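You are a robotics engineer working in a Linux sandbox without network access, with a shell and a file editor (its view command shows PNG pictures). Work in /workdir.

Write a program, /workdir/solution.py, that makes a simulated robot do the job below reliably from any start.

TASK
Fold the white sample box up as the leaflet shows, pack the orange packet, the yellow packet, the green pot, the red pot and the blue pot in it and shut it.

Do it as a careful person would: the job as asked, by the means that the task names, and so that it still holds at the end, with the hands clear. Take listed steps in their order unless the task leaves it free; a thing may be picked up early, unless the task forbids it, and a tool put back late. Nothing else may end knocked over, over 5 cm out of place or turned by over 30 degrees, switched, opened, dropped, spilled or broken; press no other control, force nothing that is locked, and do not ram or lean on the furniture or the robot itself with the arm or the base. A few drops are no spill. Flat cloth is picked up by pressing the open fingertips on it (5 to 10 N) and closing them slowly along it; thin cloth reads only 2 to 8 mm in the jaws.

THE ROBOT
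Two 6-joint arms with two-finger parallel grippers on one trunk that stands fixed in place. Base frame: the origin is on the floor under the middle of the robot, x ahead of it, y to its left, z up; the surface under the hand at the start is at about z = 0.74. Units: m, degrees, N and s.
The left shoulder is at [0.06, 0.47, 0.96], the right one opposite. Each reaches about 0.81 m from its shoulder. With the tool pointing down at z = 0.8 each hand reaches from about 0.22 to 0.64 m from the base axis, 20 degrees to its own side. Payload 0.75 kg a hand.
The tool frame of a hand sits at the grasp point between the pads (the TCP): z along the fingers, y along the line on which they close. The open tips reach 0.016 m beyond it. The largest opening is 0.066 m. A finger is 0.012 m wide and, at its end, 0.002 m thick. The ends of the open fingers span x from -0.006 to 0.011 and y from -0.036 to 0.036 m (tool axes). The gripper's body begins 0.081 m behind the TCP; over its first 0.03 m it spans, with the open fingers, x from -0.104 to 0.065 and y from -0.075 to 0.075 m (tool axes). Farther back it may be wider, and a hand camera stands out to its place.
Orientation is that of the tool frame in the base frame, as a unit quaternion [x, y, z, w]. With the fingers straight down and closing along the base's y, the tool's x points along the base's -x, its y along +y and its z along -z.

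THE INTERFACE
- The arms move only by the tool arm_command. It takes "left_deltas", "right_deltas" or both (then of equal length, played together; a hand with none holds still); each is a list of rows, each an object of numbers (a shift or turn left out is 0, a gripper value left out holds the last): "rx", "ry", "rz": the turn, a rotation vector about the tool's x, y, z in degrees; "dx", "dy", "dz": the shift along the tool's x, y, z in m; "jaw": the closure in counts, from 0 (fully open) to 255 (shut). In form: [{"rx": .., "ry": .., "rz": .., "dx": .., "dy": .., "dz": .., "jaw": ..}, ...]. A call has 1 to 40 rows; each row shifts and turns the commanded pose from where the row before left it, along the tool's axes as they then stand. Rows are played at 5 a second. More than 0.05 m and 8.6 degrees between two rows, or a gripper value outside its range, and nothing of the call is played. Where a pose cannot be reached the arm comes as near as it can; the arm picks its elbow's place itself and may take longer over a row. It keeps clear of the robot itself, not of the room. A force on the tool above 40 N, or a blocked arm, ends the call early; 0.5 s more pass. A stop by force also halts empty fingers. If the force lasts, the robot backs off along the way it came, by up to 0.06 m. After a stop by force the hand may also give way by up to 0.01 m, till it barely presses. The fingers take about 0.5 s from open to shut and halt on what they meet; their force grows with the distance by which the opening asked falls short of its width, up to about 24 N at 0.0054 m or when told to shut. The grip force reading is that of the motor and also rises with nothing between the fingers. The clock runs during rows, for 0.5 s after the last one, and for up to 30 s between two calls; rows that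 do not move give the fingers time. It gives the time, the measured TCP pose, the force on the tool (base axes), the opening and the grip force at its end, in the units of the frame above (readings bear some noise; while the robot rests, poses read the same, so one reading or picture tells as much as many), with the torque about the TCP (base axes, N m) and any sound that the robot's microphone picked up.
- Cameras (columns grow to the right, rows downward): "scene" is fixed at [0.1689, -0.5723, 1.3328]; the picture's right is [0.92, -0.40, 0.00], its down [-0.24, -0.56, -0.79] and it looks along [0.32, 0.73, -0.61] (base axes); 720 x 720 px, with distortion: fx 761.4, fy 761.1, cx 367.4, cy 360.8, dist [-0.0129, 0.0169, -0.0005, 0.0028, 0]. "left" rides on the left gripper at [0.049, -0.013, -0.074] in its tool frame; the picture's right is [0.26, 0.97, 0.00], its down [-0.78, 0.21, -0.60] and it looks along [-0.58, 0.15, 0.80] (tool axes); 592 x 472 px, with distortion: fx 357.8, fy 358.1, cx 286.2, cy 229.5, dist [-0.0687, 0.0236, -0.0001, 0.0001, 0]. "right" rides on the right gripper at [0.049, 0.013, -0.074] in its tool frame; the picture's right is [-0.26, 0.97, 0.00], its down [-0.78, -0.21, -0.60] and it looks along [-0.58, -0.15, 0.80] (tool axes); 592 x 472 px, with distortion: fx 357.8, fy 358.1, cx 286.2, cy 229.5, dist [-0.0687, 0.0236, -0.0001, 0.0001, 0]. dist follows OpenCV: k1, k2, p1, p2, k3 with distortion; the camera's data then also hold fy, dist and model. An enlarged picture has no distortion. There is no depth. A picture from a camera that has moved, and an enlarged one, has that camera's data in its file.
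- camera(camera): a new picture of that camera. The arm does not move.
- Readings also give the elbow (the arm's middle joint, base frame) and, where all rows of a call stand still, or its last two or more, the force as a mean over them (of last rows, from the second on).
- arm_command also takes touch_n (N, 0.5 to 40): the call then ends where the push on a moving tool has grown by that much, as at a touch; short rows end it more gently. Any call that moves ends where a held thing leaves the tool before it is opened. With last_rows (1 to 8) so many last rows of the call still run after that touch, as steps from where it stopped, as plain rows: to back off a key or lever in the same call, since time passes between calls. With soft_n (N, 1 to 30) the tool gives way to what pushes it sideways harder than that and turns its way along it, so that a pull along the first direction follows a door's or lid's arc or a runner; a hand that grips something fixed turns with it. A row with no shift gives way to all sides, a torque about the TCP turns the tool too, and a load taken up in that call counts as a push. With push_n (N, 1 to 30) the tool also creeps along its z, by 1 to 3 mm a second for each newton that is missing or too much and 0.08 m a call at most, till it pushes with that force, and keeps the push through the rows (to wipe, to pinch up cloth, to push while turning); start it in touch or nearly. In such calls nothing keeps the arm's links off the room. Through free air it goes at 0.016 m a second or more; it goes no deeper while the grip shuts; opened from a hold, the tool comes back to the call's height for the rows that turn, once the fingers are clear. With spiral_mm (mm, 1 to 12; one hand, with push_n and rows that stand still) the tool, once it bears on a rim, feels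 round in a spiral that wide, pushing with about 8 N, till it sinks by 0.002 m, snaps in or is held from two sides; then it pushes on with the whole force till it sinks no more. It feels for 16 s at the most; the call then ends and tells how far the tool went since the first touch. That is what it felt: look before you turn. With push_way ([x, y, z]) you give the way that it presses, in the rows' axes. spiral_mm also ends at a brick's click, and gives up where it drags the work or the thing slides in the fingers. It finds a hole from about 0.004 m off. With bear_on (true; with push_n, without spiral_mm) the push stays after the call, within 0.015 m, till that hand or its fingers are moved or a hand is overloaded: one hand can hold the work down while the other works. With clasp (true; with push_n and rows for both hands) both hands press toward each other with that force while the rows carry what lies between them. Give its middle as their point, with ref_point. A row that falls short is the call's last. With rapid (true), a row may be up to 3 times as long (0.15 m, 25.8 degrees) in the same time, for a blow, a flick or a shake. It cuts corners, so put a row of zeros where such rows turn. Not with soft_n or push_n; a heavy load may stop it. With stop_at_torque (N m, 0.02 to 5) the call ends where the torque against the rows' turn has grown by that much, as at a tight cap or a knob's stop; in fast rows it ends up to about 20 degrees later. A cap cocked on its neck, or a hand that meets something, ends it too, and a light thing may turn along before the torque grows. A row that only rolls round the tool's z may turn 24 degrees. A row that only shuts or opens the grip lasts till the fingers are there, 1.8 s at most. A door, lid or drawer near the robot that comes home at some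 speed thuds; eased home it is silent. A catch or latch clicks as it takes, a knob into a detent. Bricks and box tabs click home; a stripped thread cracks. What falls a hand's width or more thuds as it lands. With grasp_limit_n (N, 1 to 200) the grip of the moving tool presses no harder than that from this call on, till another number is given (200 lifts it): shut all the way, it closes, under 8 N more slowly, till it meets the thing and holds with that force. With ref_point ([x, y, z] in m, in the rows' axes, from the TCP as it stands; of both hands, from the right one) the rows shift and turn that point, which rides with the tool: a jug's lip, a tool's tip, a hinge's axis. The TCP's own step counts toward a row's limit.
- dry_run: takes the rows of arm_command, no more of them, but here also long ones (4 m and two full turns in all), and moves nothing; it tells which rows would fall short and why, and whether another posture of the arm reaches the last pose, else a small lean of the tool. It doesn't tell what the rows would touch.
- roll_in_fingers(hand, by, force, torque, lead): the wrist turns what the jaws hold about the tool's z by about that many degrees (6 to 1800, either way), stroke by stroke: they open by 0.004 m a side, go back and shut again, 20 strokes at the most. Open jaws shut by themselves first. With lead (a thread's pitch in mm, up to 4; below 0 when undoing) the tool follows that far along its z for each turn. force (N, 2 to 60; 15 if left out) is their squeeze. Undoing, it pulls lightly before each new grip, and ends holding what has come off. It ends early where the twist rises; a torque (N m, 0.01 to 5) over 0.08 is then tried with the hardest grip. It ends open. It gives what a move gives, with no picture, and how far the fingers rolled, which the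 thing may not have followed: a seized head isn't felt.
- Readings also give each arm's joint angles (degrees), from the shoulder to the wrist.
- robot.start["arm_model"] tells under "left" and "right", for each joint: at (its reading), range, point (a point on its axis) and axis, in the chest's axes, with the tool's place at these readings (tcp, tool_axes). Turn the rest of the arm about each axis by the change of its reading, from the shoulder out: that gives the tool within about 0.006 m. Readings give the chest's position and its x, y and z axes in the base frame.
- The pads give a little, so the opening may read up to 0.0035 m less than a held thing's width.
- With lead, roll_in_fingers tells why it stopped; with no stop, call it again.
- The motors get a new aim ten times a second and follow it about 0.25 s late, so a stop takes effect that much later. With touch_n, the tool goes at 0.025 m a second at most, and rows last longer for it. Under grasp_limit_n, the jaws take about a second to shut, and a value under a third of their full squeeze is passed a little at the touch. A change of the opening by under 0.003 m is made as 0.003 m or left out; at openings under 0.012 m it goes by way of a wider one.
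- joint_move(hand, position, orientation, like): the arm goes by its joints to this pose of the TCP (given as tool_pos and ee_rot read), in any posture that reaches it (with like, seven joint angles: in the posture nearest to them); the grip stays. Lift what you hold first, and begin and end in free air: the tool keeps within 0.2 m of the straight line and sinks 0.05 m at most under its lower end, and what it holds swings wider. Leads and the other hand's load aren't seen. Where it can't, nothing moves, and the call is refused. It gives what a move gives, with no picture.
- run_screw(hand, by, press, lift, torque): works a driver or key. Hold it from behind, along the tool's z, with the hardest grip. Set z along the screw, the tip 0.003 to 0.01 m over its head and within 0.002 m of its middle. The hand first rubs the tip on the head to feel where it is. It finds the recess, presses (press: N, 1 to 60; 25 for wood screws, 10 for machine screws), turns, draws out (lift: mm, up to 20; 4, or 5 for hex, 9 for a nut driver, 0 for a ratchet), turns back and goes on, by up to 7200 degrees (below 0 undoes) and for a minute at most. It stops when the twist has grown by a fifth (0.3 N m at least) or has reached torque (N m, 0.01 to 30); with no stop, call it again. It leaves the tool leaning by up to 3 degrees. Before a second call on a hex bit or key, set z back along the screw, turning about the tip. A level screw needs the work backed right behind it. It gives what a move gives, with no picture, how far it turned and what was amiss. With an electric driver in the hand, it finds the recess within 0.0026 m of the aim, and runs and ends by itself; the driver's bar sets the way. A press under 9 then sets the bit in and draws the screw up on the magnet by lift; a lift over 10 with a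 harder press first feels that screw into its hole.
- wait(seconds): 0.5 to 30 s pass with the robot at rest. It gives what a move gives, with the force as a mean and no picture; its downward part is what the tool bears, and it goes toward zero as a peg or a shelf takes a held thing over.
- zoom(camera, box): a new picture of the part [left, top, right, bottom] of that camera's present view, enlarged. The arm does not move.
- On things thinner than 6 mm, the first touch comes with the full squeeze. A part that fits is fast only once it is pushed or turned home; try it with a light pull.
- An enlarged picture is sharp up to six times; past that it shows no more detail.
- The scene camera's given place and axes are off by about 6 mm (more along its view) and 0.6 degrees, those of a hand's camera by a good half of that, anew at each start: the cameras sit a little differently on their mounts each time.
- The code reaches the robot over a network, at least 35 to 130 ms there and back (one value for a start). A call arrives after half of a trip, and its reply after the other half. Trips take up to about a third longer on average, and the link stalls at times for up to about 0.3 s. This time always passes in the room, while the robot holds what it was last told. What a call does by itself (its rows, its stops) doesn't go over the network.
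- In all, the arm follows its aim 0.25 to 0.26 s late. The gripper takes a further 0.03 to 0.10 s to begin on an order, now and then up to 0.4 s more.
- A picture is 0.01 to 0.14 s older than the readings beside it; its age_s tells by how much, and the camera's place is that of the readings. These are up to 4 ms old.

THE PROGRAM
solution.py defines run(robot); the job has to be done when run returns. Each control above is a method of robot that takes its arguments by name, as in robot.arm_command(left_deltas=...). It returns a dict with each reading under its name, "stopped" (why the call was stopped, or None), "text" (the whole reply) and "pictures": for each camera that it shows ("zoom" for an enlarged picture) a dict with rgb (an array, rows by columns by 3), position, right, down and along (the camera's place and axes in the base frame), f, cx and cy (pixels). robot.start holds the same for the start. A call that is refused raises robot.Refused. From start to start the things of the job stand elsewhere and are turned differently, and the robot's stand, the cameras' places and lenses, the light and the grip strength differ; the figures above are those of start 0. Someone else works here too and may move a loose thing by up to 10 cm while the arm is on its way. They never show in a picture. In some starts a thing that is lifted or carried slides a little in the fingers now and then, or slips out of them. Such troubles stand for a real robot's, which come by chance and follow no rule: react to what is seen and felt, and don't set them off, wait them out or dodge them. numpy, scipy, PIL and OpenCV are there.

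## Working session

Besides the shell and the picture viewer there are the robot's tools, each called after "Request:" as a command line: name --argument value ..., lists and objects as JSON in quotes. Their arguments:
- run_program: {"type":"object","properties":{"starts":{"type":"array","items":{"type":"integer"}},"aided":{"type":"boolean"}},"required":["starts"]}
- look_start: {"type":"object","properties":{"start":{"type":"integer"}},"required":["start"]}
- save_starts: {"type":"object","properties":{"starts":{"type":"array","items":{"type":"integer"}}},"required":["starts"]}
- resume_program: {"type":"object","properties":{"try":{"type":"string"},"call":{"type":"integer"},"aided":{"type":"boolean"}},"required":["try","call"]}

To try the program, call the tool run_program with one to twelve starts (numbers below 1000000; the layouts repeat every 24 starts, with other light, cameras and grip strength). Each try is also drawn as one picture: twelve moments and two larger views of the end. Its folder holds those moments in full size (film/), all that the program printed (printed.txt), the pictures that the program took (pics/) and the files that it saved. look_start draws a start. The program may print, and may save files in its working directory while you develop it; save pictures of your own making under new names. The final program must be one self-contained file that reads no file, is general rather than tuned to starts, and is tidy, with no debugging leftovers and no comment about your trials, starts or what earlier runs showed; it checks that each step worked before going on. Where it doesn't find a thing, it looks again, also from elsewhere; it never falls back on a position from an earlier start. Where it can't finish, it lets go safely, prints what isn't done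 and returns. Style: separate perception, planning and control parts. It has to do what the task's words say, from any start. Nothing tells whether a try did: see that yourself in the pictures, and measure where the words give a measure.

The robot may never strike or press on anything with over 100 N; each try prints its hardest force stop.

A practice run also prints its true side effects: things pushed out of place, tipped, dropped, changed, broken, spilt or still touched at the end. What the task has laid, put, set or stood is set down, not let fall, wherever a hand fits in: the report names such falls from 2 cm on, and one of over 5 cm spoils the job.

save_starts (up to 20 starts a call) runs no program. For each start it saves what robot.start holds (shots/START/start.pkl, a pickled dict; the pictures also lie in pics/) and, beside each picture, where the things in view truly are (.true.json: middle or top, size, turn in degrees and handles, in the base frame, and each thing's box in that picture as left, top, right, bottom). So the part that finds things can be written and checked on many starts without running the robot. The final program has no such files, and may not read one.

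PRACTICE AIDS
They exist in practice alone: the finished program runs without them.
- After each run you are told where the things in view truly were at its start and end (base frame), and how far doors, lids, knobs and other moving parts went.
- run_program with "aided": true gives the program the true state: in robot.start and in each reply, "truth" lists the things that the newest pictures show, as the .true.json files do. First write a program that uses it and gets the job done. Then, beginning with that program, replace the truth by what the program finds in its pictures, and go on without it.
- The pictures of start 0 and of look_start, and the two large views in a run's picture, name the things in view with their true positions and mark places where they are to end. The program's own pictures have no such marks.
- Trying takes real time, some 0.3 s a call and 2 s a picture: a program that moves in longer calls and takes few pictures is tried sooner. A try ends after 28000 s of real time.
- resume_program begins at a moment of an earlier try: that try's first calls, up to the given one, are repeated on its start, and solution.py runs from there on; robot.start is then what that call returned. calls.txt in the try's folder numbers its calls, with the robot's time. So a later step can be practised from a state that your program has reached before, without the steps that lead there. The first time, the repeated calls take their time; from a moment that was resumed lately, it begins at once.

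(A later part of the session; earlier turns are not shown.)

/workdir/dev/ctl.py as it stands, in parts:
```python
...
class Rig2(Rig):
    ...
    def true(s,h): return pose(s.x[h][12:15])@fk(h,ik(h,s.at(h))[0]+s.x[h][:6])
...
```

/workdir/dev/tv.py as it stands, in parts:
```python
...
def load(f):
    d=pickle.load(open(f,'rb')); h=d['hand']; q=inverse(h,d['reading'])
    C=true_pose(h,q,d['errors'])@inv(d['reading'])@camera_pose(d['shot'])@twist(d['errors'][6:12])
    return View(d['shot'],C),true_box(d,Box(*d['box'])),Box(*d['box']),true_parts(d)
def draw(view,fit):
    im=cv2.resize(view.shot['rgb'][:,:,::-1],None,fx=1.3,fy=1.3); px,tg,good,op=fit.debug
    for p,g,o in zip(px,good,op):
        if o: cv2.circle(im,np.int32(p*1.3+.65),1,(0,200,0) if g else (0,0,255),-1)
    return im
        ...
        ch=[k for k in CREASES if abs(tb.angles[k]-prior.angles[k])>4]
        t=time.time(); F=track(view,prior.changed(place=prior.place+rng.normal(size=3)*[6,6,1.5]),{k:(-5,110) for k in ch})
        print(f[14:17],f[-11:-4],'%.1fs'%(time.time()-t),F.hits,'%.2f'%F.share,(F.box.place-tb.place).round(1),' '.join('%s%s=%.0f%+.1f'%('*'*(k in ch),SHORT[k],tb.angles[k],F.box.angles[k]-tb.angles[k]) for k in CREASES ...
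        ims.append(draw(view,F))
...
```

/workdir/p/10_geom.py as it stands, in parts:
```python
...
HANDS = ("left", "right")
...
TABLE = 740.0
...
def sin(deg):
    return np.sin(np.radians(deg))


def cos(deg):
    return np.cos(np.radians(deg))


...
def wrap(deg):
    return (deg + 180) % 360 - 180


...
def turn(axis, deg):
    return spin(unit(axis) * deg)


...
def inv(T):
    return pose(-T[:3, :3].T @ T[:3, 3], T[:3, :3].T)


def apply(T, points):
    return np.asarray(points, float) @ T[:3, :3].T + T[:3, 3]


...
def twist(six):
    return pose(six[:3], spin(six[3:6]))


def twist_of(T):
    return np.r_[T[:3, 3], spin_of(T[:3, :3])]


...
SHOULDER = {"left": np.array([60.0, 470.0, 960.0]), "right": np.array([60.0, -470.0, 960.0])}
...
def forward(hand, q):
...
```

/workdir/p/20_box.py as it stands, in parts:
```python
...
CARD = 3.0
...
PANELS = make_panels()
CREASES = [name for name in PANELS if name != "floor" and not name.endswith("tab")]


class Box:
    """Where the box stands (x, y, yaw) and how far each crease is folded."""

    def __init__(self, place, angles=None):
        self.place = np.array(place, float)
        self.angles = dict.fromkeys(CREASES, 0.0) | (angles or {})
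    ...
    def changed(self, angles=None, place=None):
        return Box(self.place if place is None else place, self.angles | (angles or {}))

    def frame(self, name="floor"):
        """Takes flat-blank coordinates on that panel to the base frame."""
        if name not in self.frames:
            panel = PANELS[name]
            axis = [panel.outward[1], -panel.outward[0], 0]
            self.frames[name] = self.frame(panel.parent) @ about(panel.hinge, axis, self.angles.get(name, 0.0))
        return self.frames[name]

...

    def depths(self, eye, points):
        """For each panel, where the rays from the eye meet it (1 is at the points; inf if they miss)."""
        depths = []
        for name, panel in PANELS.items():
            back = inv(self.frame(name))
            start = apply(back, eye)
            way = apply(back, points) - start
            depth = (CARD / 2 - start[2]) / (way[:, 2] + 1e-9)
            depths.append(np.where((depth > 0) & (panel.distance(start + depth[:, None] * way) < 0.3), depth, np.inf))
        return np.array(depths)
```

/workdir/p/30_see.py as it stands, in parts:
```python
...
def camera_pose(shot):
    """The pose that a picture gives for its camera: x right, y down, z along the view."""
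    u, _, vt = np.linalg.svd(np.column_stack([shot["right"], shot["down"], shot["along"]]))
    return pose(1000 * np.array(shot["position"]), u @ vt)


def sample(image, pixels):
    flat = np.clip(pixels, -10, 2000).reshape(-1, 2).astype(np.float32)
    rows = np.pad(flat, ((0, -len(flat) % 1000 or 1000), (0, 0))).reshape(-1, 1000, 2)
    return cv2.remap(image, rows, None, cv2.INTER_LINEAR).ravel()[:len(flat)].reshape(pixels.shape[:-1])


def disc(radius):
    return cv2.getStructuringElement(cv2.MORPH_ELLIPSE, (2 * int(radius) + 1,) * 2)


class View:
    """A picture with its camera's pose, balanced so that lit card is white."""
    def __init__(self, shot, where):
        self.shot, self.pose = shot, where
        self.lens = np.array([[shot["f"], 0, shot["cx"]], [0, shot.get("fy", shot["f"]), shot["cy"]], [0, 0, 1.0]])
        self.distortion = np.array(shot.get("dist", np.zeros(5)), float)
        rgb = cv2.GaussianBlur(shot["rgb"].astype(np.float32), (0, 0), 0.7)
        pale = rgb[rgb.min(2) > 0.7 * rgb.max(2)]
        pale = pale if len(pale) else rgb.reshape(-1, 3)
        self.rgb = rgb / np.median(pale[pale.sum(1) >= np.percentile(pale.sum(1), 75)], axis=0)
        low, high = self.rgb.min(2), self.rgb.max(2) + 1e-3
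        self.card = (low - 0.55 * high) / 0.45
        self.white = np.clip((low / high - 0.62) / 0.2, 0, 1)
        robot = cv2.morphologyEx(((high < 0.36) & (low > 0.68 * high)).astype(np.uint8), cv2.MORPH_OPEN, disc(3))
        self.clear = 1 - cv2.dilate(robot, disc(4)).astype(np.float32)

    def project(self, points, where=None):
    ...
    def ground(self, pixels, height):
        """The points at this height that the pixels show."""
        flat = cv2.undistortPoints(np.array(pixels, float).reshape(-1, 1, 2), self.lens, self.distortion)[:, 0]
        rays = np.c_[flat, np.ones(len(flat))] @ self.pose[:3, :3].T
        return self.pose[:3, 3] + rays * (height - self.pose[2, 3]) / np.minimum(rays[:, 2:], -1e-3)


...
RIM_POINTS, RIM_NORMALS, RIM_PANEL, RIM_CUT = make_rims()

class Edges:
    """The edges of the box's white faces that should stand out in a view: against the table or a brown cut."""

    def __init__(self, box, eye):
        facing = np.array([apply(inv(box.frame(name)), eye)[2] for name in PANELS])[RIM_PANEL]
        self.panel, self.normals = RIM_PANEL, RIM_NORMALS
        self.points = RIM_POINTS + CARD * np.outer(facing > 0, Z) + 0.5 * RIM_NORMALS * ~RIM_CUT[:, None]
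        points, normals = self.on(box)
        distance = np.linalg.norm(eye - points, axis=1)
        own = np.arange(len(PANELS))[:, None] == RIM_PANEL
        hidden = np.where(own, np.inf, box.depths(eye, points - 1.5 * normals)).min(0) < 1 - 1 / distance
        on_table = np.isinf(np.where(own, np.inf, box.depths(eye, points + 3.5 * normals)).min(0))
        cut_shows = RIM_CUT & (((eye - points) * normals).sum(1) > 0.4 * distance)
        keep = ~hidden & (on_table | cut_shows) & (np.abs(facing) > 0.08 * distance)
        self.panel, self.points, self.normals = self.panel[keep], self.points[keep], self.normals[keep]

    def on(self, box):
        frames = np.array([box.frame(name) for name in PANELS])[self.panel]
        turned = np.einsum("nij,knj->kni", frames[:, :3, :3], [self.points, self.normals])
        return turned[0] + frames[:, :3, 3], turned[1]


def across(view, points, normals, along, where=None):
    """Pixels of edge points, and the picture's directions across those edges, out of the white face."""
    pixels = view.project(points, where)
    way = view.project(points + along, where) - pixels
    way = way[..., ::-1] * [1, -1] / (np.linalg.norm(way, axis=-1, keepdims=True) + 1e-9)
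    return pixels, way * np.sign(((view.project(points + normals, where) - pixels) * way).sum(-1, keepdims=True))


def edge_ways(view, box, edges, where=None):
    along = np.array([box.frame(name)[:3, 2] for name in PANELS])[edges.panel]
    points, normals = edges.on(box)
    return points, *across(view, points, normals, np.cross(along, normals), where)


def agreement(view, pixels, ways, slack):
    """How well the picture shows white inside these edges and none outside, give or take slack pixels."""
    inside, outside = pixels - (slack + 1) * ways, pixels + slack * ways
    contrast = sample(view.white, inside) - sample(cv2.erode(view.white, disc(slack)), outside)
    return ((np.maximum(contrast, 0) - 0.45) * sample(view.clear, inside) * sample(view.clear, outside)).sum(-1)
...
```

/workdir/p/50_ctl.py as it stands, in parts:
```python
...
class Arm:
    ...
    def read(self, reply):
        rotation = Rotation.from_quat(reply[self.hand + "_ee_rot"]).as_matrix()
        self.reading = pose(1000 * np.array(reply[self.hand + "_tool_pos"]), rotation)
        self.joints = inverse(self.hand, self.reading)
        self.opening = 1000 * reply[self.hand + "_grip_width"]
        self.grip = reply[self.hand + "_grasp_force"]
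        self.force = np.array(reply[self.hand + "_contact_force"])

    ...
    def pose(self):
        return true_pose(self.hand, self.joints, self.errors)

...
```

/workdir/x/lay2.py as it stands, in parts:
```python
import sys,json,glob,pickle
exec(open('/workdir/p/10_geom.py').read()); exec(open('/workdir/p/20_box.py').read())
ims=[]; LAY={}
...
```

View /workdir/a.jpg

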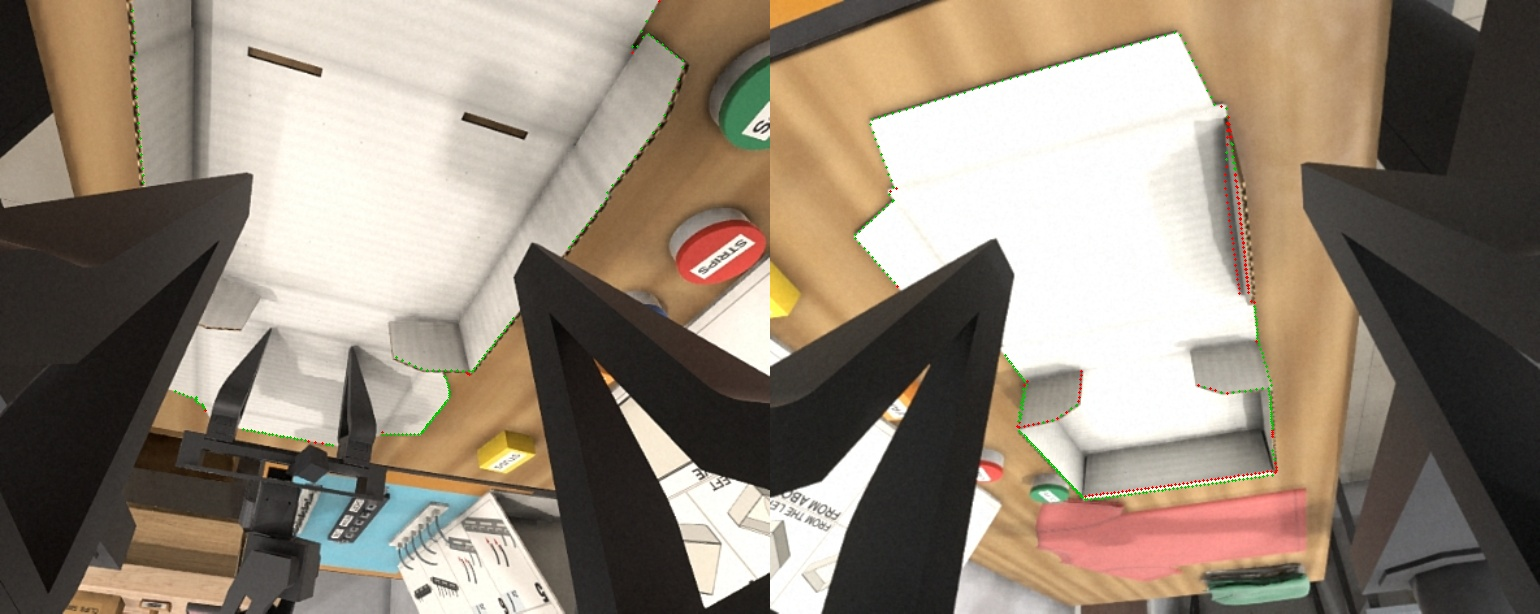

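```bash
cd /workdir; python3 - <<'E'
s=open('p/30_see.py').read()
a=s.index('class Edges:')
s=s[:a]+'''class Edges:
    """Points where, seen from the eye, white card should border on the table or on a brown cut."""

    def __init__(self, box, eye):
        sight = np.array([apply(inv(box.frame(name)), eye) for name in PANELS])[RIM_PANEL] - RIM_POINTS - CARD / 2 * Z
        sight /= np.linalg.norm(sight, axis=1, keepdims=True)
        face = np.outer(np.sign(sight[:, 2]), Z)
        cut = RIM_CUT * (sight * RIM_NORMALS).sum(1)
        along = np.cross(Z, RIM_NORMALS)
        sideways = np.cross(sight, along)
        sideways *= np.sign((sideways * (RIM_NORMALS - face * (cut > 0)[:, None])).sum(1, keepdims=True))
        sideways /= np.linalg.norm(sideways, axis=1, keepdims=True) + 1e-9
        near = [RIM_POINTS + CARD / 2 * (Z + face) + 0.5 * RIM_NORMALS * ~RIM_CUT[:, None], sideways, along]
        behind = [RIM_POINTS + CARD / 2 * (Z - face), -sideways, along]
        band = cut > 0.35
        self.local = np.concatenate([near, np.array(behind)[:, band]], axis=1)
        self.panel = np.r_[RIM_PANEL, RIM_PANEL[band]]
        points, sideways, _ = self.on(box)
        own = np.arange(len(PANELS))[:, None] == self.panel
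        inside, outside = box.depths(eye, points - 1.5 * sideways), box.depths(eye, points + 3.5 * sideways)
        white = np.isfinite(inside).any(0) & (np.where(own, np.inf, inside).min(0) > 0.995)
        outside = np.where(own, np.inf, outside).min(0)
        on_table = np.isinf(outside) & (np.arange(len(points)) < len(band))
        keep = white & (on_table | np.r_[band, band[band]] & (outside > 0.995))
        self.local, self.panel, self.on_table = self.local[:, keep], self.panel[keep], on_table[keep]

    def on(self, box):
        """The points, the ways out of the white and the ways along the edges, in the base frame."""
        frames = np.array([box.frame(name) for name in PANELS])[self.panel]
        points, sideways, along = np.einsum("nij,knj->kni", frames[:, :3, :3], self.local)
        return points + frames[:, :3, 3], sideways, along

    def shown(self, view, box, where=None):
        """The pixels of the points, and the picture's directions across the edges, out of the white."""
        points, sideways, along = self.on(box)
        pixels = view.project(points, where)
        ways = (view.project(points + along, where) - pixels)[:, ::-1] * [1, -1]
        ways *= np.sign(((view.project(points + sideways, where) - pixels) * ways).sum(1, keepdims=True))
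        return pixels, ways / (np.linalg.norm(ways, axis=1, keepdims=True) + 1e-9)


def nearest_edges(view, pixels, ways, reach):
    """Where the white really ends, within reach of each pixel: which are found, which could be, and the offsets."""
    steps = np.arange(-reach - 2, reach + 2.01, 0.5)
    lines = pixels[:, None] + steps[:, None] * ways[:, None]
    level = sum(sample(view.card, lines + k * ways[:, None, ::-1] * [1, -1]) for k in (-1.5, 0, 1.5)) / 3
    clear = sample(view.clear, lines) > 0.99
    drop, usable = level[:, :-4] - level[:, 4:], clear[:, :-4] & clear[:, 4:] & (level[:, :-4] > 0.2)
    peak = np.zeros_like(usable)
    peak[:, 1:-1] = (drop[:, 1:-1] >= np.maximum(drop[:, 2:], drop[:, :-2])) & usable[:, 2:] & usable[:, :-2]
    merit = peak * np.minimum(drop / (np.abs(level[:, :-4]) + 0.15), 0.5) * (1 - 0.5 * np.abs(steps[2:-2]) / (reach + 1))
    k, i = np.clip(merit.argmax(1), 1, merit.shape[1] - 2), np.arange(len(pixels))
    fine = 0.25 * (drop[i, k + 1] - drop[i, k - 1]) / (2 * drop[i, k] - drop[i, k + 1] - drop[i, k - 1] + 1e-6)
    return merit[i, k] > 0.12, clear[:, len(steps) // 2], steps[2:-2][k] + np.clip(fine, -0.5, 0.5)


def best_place(views, box, reach, swing, step):
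    """The box shifted by up to reach and turned by up to swing to where its outline suits the views best."""
    shifts = np.arange(-reach, reach + 0.1, step)
    shifts = np.array([(x, y, 0) for x in shifts for y in shifts if np.hypot(x, y) <= reach + step / 2])
    yaws = np.linspace(-swing, swing, 2 * round(2 * swing / step) + 1)
    scores = np.zeros((len(yaws), len(shifts)))
    for view in views:
        edges = Edges(box, view.pose[:3, 3])
        some = np.flatnonzero(edges.on_table)[::3]
        slack = max(2, round(0.7 * step * view.lens[0, 0] / np.linalg.norm(view.pose[:3, 3] - box.frame()[:3, 3])))
        shrunk = cv2.erode(view.white, disc(slack))
        for k, yaw in enumerate(yaws):
            turned = box.changed(place=box.place + [0, 0, yaw])
            ways = edges.shown(view, turned)[1][some]
            pixels = view.project(edges.on(turned)[0][some] + shifts[:, None])
            inside, outside = pixels - (slack + 1) * ways, pixels + slack * ways
            contrast = np.maximum(sample(view.white, inside) - sample(shrunk, outside), 0)
            scores[k] += ((contrast - 0.45) * sample(view.clear, inside) * sample(view.clear, outside)).sum(1)
    k, n = np.unravel_index(scores.argmax(), scores.shape)
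    return box.changed(place=box.place + shifts[n] + [0, 0, yaws[k]])


def evidence(views, box, reach=2.5):
    """How strongly the edges in the views speak for this state of the box."""
    total = 0.0
    for view in views:
        edges = Edges(box, view.pose[:3, 3])
        found, visible, offsets = nearest_edges(view, *edges.shown(view, box), reach)
        total += np.where(found, 1 - 0.5 * (offsets / reach)**2, -np.where(edges.on_table, 1.0, 0.5))[visible].sum()
    return total


def best_angles(views, box, spans):
    """The box with these creases at the angles, within their spans, that suit the views best."""
    chains = {}
    for name in spans:
        chains.setdefault(next((c for c in CHAINS if name in c), name), []).append(name)
    for names in chains.values():
        step = 2.5 * len(names)
        options = itertools.product(*(np.arange(spans[name][0], spans[name][1] + 0.1, step) for name in names))
        box = max((box.changed(dict(zip(names, angles))) for angles in options), key=lambda b: evidence(views, b, step))
    return box


class Fit:
    """The box and the cameras' poses, moved onto the edges in the views as far as the doubt in each allows."""

    def __init__(self, views, box, place_doubt, camera_doubt, angle_doubts, reaches):
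        doubts = np.r_[np.tile(np.repeat(camera_doubt, 3), len(views)), place_doubt, list(angle_doubts.values())]

        def state(x):
            cameras, place, changes = np.split(x * doubts, [6 * len(views), 6 * len(views) + 3])
            angles = {name: box.angles[name] + change for name, change in zip(angle_doubts, changes)}
            return box.changed(angles, box.place + place), [v.pose @ twist(c) for v, c in zip(views, cameras.reshape(-1, 6))]

        def misses(x):
            moved, poses = state(x)
            projected = np.concatenate([v.project(e.on(moved)[0], where) for v, e, where in zip(views, edges, poses)])
            return ((projected - pixels) * ways).sum(1) - offsets

        x = np.zeros(len(doubts))
        for reach in reaches:
            moved, poses = state(x)
            edges = [Edges(moved, where[:3, 3]) for where in poses]
            shown = [e.shown(v, moved, where) for v, e, where in zip(views, edges, poses)]
            pixels, ways = map(np.concatenate, zip(*shown))
            found, visible, offsets = map(np.concatenate, zip(*(nearest_edges(v, *s, reach) for v, s in zip(views, shown))))
            miss = -offsets
            J = np.column_stack([(misses(x + 1e-3 * e) - miss) / 1e-3 for e in np.eye(len(x))])
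            for _ in range(4):
                weights = found / (1 + (miss / max(0.6, reach / 4))**2) / 3
                information = J.T @ (weights[:, None] * J) + np.eye(len(x))
                step = -np.linalg.solve(information, J.T @ (weights * miss) + x)
                x, miss = x + step, miss + J @ step
        self.box, self.poses = state(x)
        self.covariance = np.linalg.inv(information) * np.outer(doubts, doubts)
        self.spread = dict(zip(angle_doubts, np.sqrt(self.covariance.diagonal()[6 * len(views) + 3:])))
        self.panel, self.visible = np.concatenate([e.panel for e in edges]), visible
        self.good = found & (np.abs(miss) < 1.5)
        self.on_table = np.concatenate([e.on_table for e in edges])
        self.debug = pixels

    def share(self, among):
        return (self.good & among).sum() / max(1, (self.visible & among).sum())

    def shows_box(self):
        return self.good.sum() >= 60 and self.share(self.on_table) > 0.65

    def shows(self, crease):
        """Whether the angle of that crease rests on enough edges."""
        among = np.isin(self.panel, [k for k, name in enumerate(PANELS) if crease in lineage(name)])
        return (self.good & among).sum() >= 12 and self.share(among) > 0.5 and self.spread[crease] < 3.5


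def track(views, box, spans, reach=24, swing=6, step=4):
    """Follows the box into new views from the hands; spans tells which creases may have changed, and how far."""
    box = best_place(views, box, reach, swing, step)
    box = Fit(views, box, (6, 6, 2), (0.7, 0.15), {}, (2 * step, 6, 3)).box
    box = best_angles(views, box, spans)
    doubts = {name: 5 if name in spans else 1.5 for name in CREASES if name in spans or abs(box.angles[name]) > 4}
    return Fit(views, box, (4, 4, 1.5), (0.7, 0.15), doubts, (5, 3, 2))
'''
open('p/30_see.py','w').write(s)
s=open('p/20_box.py').read()
s=s.replace('''not name.endswith("tab")]
''','''not name.endswith("tab")]
FRONT, BACK = CHAINS = ("front wall", "wall top", "inner wall"), ("back wall", "lid")


def lineage(name):
    """A panel and those by which it hangs on the floor."""
    return [name] + lineage(PANELS[name].parent) if name else []
''')
open('p/20_box.py','w').write(s)
s=open('dev/tv.py').read()
s=s.replace("px,tg,good,op=fit.debug","px,good,op=fit.debug,fit.good,fit.visible").replace("F=track(view,","F=track([view],").replace("F.hits,'%.2f'%F.share,","F.good.sum(),'%.2f'%F.share(F.on_table),")
s=s.replace("{k:(-5,110) for k in ch}","{k:((max(-5,tb.angles[k]//5*5-20),tb.angles[k]+20) if k in FRONT else (-5,110)) for k in ch}").replace("'*'*(k in ch)","'*?'[not F.shows(k)] if k in ch else ''")
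open('dev/tv.py','w').write(s)
E
python3 dev/tv.py 055,056,057,058,061
```

```text
055 /v001_l 0.1s 146 0.98 [3.6 2.9 0.4] 
055 /v002_l 0.1s 167 0.99 [3.9 3.  0.4] 
056 /v001_l 0.1s 120 0.79 [4.9 2.3 0.3] 
056 /v002_l 1.0s 175 0.94 [3.9 2.6 0.4] *EFB=82+1.5 ?ENB=83+1.6
056 /v003_l 1.2s 247 0.82 [4.1 2.1 0.4] *EFF=76-1.2 ?ENF=78-24.0
057 /v001_l 0.1s 357 0.90 [4.  1.9 0.5] WT=3-2.2
057 /v002_l 0.7s 277 0.83 [ 4.3 -0.4  0.4] *WT=20-6.1 ?IW=3+3.7
057 /v003_l 0.9s 24 0.29 [ -6. -15.   3.] ?FW=38-2.1 ?WT=46-12.2 IW=5-2.2 SF=77+3.1 SN=77+2.6
057 /v004_l 0.4s 139 0.90 [4.1 4.8 0.5] *FW=44+1.7 EFF=79+2.4 ENF=78+2.1
058 /v001_l 0.9s 137 0.78 [3.7 3.2 0.6] *WT=91-6.5 ?IW=88+15.7
058 /v002_l 0.1s 118 0.94 [3.4 2.9 0.5] 
058 /v003_l 0.6s 277 0.75 [3.2 2.1 0.3] *WF=19+0.6
058 /v004_l 0.7s 261 0.72 [3.7 2.  0.3] *WF=8+0.7
058 /v005_l 0.6s 289 0.75 [2.7 2.3 0.5] *WF=45+0.1
058 /v006_l 0.6s 241 0.77 [3.7 2.  0.2] *WF=90-0.3
061 /v001_l 0.1s 339 0.77 [3.3 2.7 0.5] 
061 /v002_l 0.6s 340 0.74 [2.9 2.6 0.6] *WN=15+0.8
061 /v003_l 0.6s 342 0.74 [3.  2.7 0.6] *WN=43+0.2
061 /v004_l 0.6s 334 0.74 [3.4 3.1 0.4] *WN=84-0.8
061 /v005_l 0.6s 335 0.72 [2.9 2.5 0.5] *WN=90-0.7
061 /v006_l 0.5s 279 0.74 [3.6 1.8 0.4] *WF=19+0.7
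061 /v007_l 0.5s 277 0.74 [3.6 2.3 0.4] *WF=57-0.3
061 /v008_l 0.6s 280 0.74 [3.4 1.9 0.5] *WF=92-0.4
061 /v009_l 0.6s 320 0.73 [3.1 3.1 0.4] *FL=14-1.3
061 /v010_l 0.6s 323 0.76 [3.4 2.3 0.5] *FL=45+0.2
061 /v011_l 0.7s 313 0.67 [3.2 1.1 0.4] ?FL=73+0.7
061 /v012_l 0.1s 318 0.64 [3.5 2.9 0.3] 
061 /v013_l 0.6s 337 0.62 [3.6 2.4 0.3] *FL=85-0.0
```

```bash
cd /workdir; sed -i 's/(0,200,0) if g else (0,0,255)/(0,200,0) if g else (0,0,255) if t else (255,0,0)/; s/for p,g,o in zip(px,good,op)/for p,g,o,t in zip(px,good,op,fit.on_table)/' dev/tv.py; python3 dev/tv.py 058,061 0,17 >/dev/null
```

```text
(no output)
```

View /workdir/a.jpg

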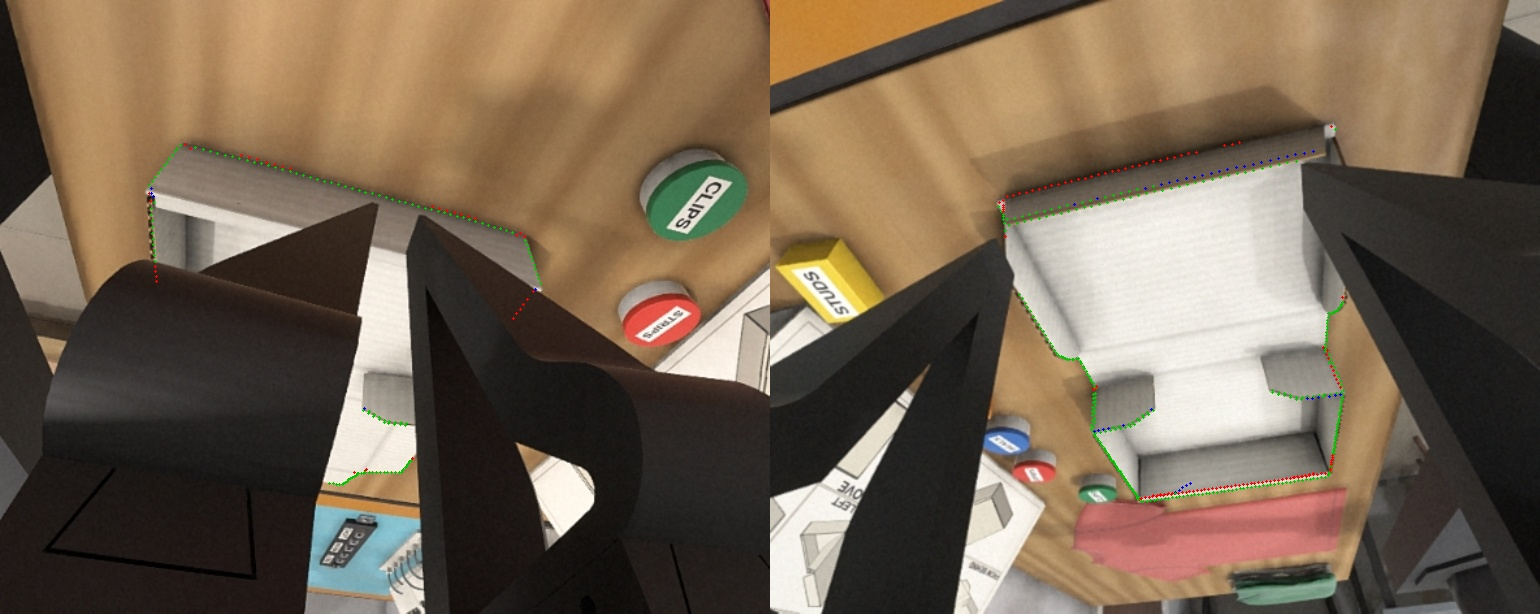

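```bash
cd /workdir; python3 - <<'E'
s=open('p/30_see.py').read()
s=s.replace('''        inside, outside = box.depths(eye, points - 1.5 * sideways), box.depths(eye, points + 3.5 * sideways)
''','''        inside, *outside = (box.depths(eye, points + shift * sideways) for shift in (-1.5, 2, 4.5))
''').replace("outside = np.where(own, np.inf, outside).min(0)","outside = np.where(own, np.inf, outside).min((0, 1))")
s=s.replace("self.share(self.on_table) > 0.65","self.share(self.on_table) > 0.55")
s=s.replace("((high < 0.36) & (low > 0.68 * high))","((high < 0.36) & (low > 0.68 * high) | (high < 0.2))")
open('p/30_see.py','w').write(s)
E
cat > /tmp/m.py <<'E'
import pickle,json,glob
for f in ('10_geom','20_box','30_see','40_plan'): exec(open('/workdir/p/%s.py'%f).read())
np.set_printoptions(suppress=True,linewidth=200,precision=2)
st={}
for s in range(24):
    P=pickle.load(open('shots/%d/start.pkl'%s,'rb'))['pictures']
    for cam,sh in P.items():
        v=View(sh,camera_pose(sh)); hsv=cv2.cvtColor(np.clip(v.rgb,0,None),cv2.COLOR_RGB2HSV)
        for t in json.load(open(glob.glob('shots/%d/pics/*%s.true.json'%(s,cam))[0]))['things']:
            if 'white' in t['name']: continue
            l,tp,r,b=t['box'] if 'box' in t else [v_ for k,v_ in t.items() if 'box' in k or 'pix' in k][0]
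            pat=hsv[int(tp):int(b),int(l):int(r)].reshape(-1,3); 
            c=hsv[int(tp+(b-tp)*.15):int(b-(b-tp)*.3),int(l+(r-l)*.15):int(r-(r-l)*.15)].reshape(-1,3); c=c[(c[:,1]>0.35)&(c[:,2]>0.2)]
            if len(c)>60: st.setdefault(t['name'],[]).append([np.median((c[:,0]+30)%360-30),np.median(c[:,1]),np.median(c[:,2])])
        px=v.project(np.array([[x,y,740] for x in range(250,520,10) for y in range(-200,250,10)],float)); 
        c=np.stack([sample(hsv[...,k].copy(),px) for k in range(3)],-1); c=c[(c[:,1]>0.3)&(c[:,2]>0.25)&(abs(c[:,0]-33)<15)]
        if len(c)>50: st.setdefault('table',[]).append(np.median(c,0))
for k,a in st.items(): print(k,len(a),np.percentile(a,[0,5,50,95,100],axis=0).T.tolist().__repr__()[:0],*np.percentile(a,[0,5,50,95,100],axis=0).T)
E
python3 /tmp/m.py
```

```text
Traceback (most recent call last):
  File "/tmp/m.py", line 11, in <module>
    l,tp,r,b=t['box'] if 'box' in t else [v_ for k,v_ in t.items() if 'box' in k or 'pix' in k][0]
                                         ~~~~~~~~~~~~~~~~~~~~~~~~~~~~~~~~~~~~~~~~~~~~~~~~~~~~~~^^^
IndexError: list index out of range
```

```bash
cd /workdir; python3 -c "
import json,glob
print(json.load(open(glob.glob('shots/0/pics/*scene.true.json')[0]))['things'][0])"; sed -i "s/            l,tp,r,b=t\['box'\].*/            if 'box' not in t: continue\n            l,tp,r,b=t['box']/" /tmp/m.py; python3 /tmp/m.py
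```

```text
{'name': 'white sample box', 'centre': [0.345, 0.124, 0.741], 'size': [0.203, 0.163, 0.003], 'yaw': 168.0, 'tilt': 0, 'foot_top_z': [0.74, 0.743], 'box': [181, 347, 364, 455]}
orange packet 44  [ 2.12 27.08 29.02 30.43 32.4 ] [0.53 0.62 0.68 0.73 0.75] [0.52 0.56 0.9  1.05 1.13]
yellow packet 44  [46.51 46.92 48.3  50.53 51.26] [0.59 0.62 0.67 0.72 0.73] [0.63 0.76 0.92 1.05 1.11]
green pot 43  [142.18 144.6  146.91 149.23 149.75] [0.46 0.49 0.52 0.56 0.57] [0.45 0.46 0.54 0.63 0.65]
red pot 44  [ 1.79  2.09  2.92  4.71 29.55] [0.43 0.62 0.66 0.68 0.68] [0.43 0.66 0.77 0.9  0.91]
blue pot 38  [217.31 217.88 218.58 219.63 219.91] [0.54 0.56 0.62 0.66 0.67] [0.56 0.61 0.72 0.84 0.85]
table 49  [30.95 31.19 32.04 33.23 33.84] [0.39 0.41 0.44 0.46 0.46] [0.56 0.59 0.7  0.74 0.76]
ink pad 1  [-0.93 -0.93 -0.93 -0.93 -0.93] [0.39 0.39 0.39 0.39 0.39] [0.76 0.76 0.76 0.76 0.76]
rubber stamp 1  [29.74 29.74 29.74 29.74 29.74] [0.51 0.51 0.51 0.51 0.51] [0.59 0.59 0.59 0.59 0.59]
long sample strip 1  [195.62 195.62 195.62 195.62 195.62] [0.45 0.45 0.45 0.45 0.45] [0.81 0.81 0.81 0.81 0.81]
```

```bash
cd /workdir; cat > p/25_items.py <<'E'
# ----------------------------------------------------------------------------- the goods

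HUES = {"orange packet": (14, 39), "yellow packet": (41, 66), "green pot": (115, 175), "red pot": (-20, 13), "blue pot": (207, 240)}
ITEM_HEIGHT, POT_WIDTH, POT_LID, PACKET = 21.0, 48.0, 8.0, np.array([55.0, 36.0])


class Item:
    """A pot or a packet, with the middle of its base at a point."""

    def __init__(self, name, point, yaw=0.0):
        self.name, self.point, self.yaw = name, np.array(point, float), yaw
        self.round = name.endswith("pot")
        self.frame = pose(self.point, turn(Z, yaw))

    def outline(self):
        if self.round:
            flat = POT_WIDTH / 2 * np.array([(cos(a), sin(a)) for a in range(0, 360, 10)])
        else:
            flat = PACKET / 2 * [(1, 1), (-1, 1), (-1, -1), (1, -1)]
        return apply(self.frame, np.c_[flat, np.zeros(len(flat))])

    def coloured_corners(self):
        return np.concatenate([self.outline() + z * Z for z in (ITEM_HEIGHT - POT_LID if self.round else 0, ITEM_HEIGHT)])

    def distance(self, points):
        """About how far points are from it."""
        local = apply(inv(self.frame), points)
        aside = np.linalg.norm(local[:, :2], axis=1) - POT_WIDTH / 2 if self.round else (np.abs(local[:, :2]) - PACKET / 2).max(1)
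        return np.maximum(aside, local[:, 2] - ITEM_HEIGHT)

E
cat > p/35_see2.py <<'E'
# ---------------------------------------------------------------------- finding the goods

FAN = np.array([(cos(a), sin(a)) for a in range(0, 360, 15)])


def coloured_patches(view, name):
    """The pixels of each patch in the item's colour, taken at several degrees of vividness."""
    hue, vividness, light = cv2.split(cv2.cvtColor(view.rgb, cv2.COLOR_RGB2HSV))
    low, high = HUES[name]
    for least in (0.3, 0.42, 0.53, 0.6):
        mask = (((hue - low) % 360 < high - low) & (vividness > least) & (light > 0.2)).astype(np.uint8)
        for contour in cv2.findContours(cv2.morphologyEx(mask, cv2.MORPH_CLOSE, disc(1)), cv2.RETR_EXTERNAL, cv2.CHAIN_APPROX_NONE)[0]:
            if len(contour) > 50:
                yield contour[:, 0].astype(float)


def fit_item(view, name, patch, box):
    """The item whose coloured part covers this patch best, and the mismatch in mm."""
    middle = view.ground([patch.mean(0)], TABLE + ITEM_HEIGHT - 5)[0]
    base = box.surface(middle)
    scale = np.linalg.norm(middle - view.pose[:3, 3]) / view.lens[0, 0]
    extents = (patch @ FAN.T).max(0) + 0.5
    if not 35 < (extents + np.roll(extents, len(FAN) // 2)).max() * scale < 100:
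        return None, np.inf

    def misses(x):
        return ((view.project(Item(name, [x[0], x[1], base], x[2]).coloured_corners()) @ FAN.T).max(0) - extents) * scale

    yaws = [0] if name.endswith("pot") else range(0, 180, 15)
    x = min(([*middle[:2], yaw] for yaw in yaws), key=lambda x: misses(x).std())
    best = least_squares(misses, x, max_nfev=12)
    return Item(name, [*best.x[:2], base], best.x[2]), np.sqrt(np.mean(best.fun**2))


def find_item(view, name, box):
    """The item, if the view shows it whole within the arms' reach."""
    fits = [fit_item(view, name, patch, box) for patch in coloured_patches(view, name)]
    fits = [(item, miss) for item, miss in fits if miss < 1.8 and min(np.linalg.norm(item.point - s) for s in SHOULDER.values()) < 820]
    return min(fits, key=lambda fit: fit[1])[0] if fits else None


# ------------------------------------------------------------------- calibrating the arms

ERROR_DOUBTS = np.r_[0.5, 0.5, 0.5, 2, 2, 2, [3] * 3, [0.35] * 3, [3] * 3]


def true_pose(hand, joints, errors):
    """Where the tool truly is. The errors are joint offsets, a twist of the camera's mount and a shift of the shoulder."""
    return pose(errors[12:]) @ forward(hand, joints + errors[:6])


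def true_camera(hand, joints, mount, errors):
    return true_pose(hand, joints, errors) @ mount @ twist(errors[6:12])


class Sighting:
    """The pose of a hand's camera relative to the box, beside what the robot read at that moment."""

    def __init__(self, hand, joints, mount, view, box):
        self.hand, self.joints, self.mount = hand, joints, mount
        self.fit = Fit([view], box, [0.01] * 3, (50, 10), {}, (24, 16, 10, 6, 3, 2))
        self.relative = inv(self.fit.box.frame()) @ self.fit.poses[0]
        self.weights = np.linalg.inv(np.linalg.cholesky(self.fit.covariance[:6, :6] / 10 + np.diag([0.3] * 3 + [0.06] * 3)**2))

    def misses(self, place, errors):
        return self.weights @ twist_of(inv(on_table(place) @ self.relative) @ true_camera(self.hand, self.joints, self.mount, errors))


def calibrate(sightings, place):
    """The errors of both arms and the box's place that explain the sightings, and how badly they still fit."""

    def state(x):
        return dict(zip(HANDS, x[3:].reshape(2, -1) * ERROR_DOUBTS)), place + x[:3] * [100, 100, 20]

    def misses(x):
        errors, moved = state(x)
        return np.concatenate([x] + [s.misses(moved, errors[s.hand]) for s in sightings])

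    best = least_squares(misses, np.zeros(3 + 2 * len(ERROR_DOUBTS)))
    return *state(best.x), np.sqrt(np.mean(best.fun**2))


E
python3 - <<'E'
s=open('/workdir/p/20_box.py').read()
s=s.replace('''    def depths(self''','''    def surface(self, point):
        """The height at which a thing rests there: on the table, the floor or the lid."""
        for name in ("floor", "back wall", "lid"):
            frame = self.frame(name)
            if frame[2, 2] > 0.9 and PANELS[name].distance(apply(inv(frame), point)) < 0:
                return apply(frame, [*apply(inv(frame), point)[:2], CARD])[2]
        return TABLE

    def distance(self, points, names=PANELS):
        """About how far points are from these panels."""
        local = {name: apply(inv(self.frame(name)), points) for name in names}
        return np.min([np.hypot(np.maximum(PANELS[name].distance(p), 0), p[:, 2] - CARD / 2) for name, p in local.items()], axis=0) - CARD / 2

    def depths(self''')
open('/workdir/p/20_box.py','w').write(s)
s=open('/workdir/p/30_see.py').read().rstrip('\n')+'\n\n\n'
open('/workdir/p/30_see.py','w').write(s)
s=open('/workdir/dev/tv.py').read().replace("('10_geom','20_box','30_see','40_plan')","('10_geom','20_box','25_items','30_see','35_see2','40_plan')")
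open('/workdir/dev/tv.py','w').write(s)
E
cat > /tmp/m.py <<'E'
exec(open('/workdir/dev/tv.py').read().split("if __name__")[0])
for f in sorted(glob.glob('/workdir/runs/05[5678]*/v*_l.pkl'))[:12]:
    view,tb,prior,P=load(f); T={t['name']:t for t in pickle.load(open(f,'rb'))['truth']}
    t=time.time(); out=[]
    for n in HUES:
        fits=[fit_item(view,n,p,tb) for p in coloured_patches(view,n)]; fits=sorted([x for x in fits if x[0]],key=lambda x:x[1])
        it=find_item(view,n,tb)
        if it and n in T: out.append('%s %.1f %s %.0f'%(n[0],fits[0][1],(it.point[:2]-1000*np.array(T[n]['centre'][:2])).round(1),0 if it.round else wrap(2*(it.yaw-T[n]['yaw']))/2))
        elif it: out.append(n[0]+' FALSE %s'%it.point)
        elif fits: out.append('%s-(%.1f)'%(n[0],fits[0][1]))
    print(f[14:17],f[-10:-4],'%.1fs'%(time.time()-t),' | '.join(out))
E
python3 /tmp/m.py
```

```text
055 v001_l 0.4s o-(7.2) | g-(11.2) | r 0.5 [5.7 4.1] 0
055 v002_l 0.5s o-(2.2) | y-(3.1) | g-(7.2) | r 0.4 [5.6 4.3] 0
056 v001_l 0.5s o 0.8 [6.  4.3] 1 | r-(4.6)
056 v002_l 0.6s o-(3.5) | y 0.5 [7.9 0.2] 1 | g-(13.6) | r 0.4 [5.6 4.1] 0
056 v003_l 0.4s o-(7.8) | y-(5.3) | g 1.1 [5. 3.] 0
057 v001_l 0.5s o-(3.1) | y 0.4 [ 7.7 -0.7] 2 | g 1.2 [4.5 3.1] 0 | r-(12.8)
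057 v002_l 0.6s o 1.2 [5.  1.5] 4 | y 0.7 [ 7.8 -0.3] 1 | g 1.2 [4.5 3.4] 0 | r-(16.3)
057 v003_l 0.4s o-(4.6) | g 1.1 [4.8 4.2] 0 | r-(5.3)
057 v004_l 0.5s o-(8.2) | g 1.1 [4.3 3.9] 0 | r 0.4 [5.4 4.2] 0
058 v001_l 0.5s o-(7.4) | g 1.3 [4.  3.8] 0 | r 0.4 [5.1 4.2] 0
058 v002_l 0.4s o-(8.3) | y-(7.6) | r-(8.1)
058 v003_l 0.7s o-(5.8) | y-(2.5) | g-(2.4) | r 0.8 [4.  5.5] 0 | b 1.0 [4.2 6.5] 0
```

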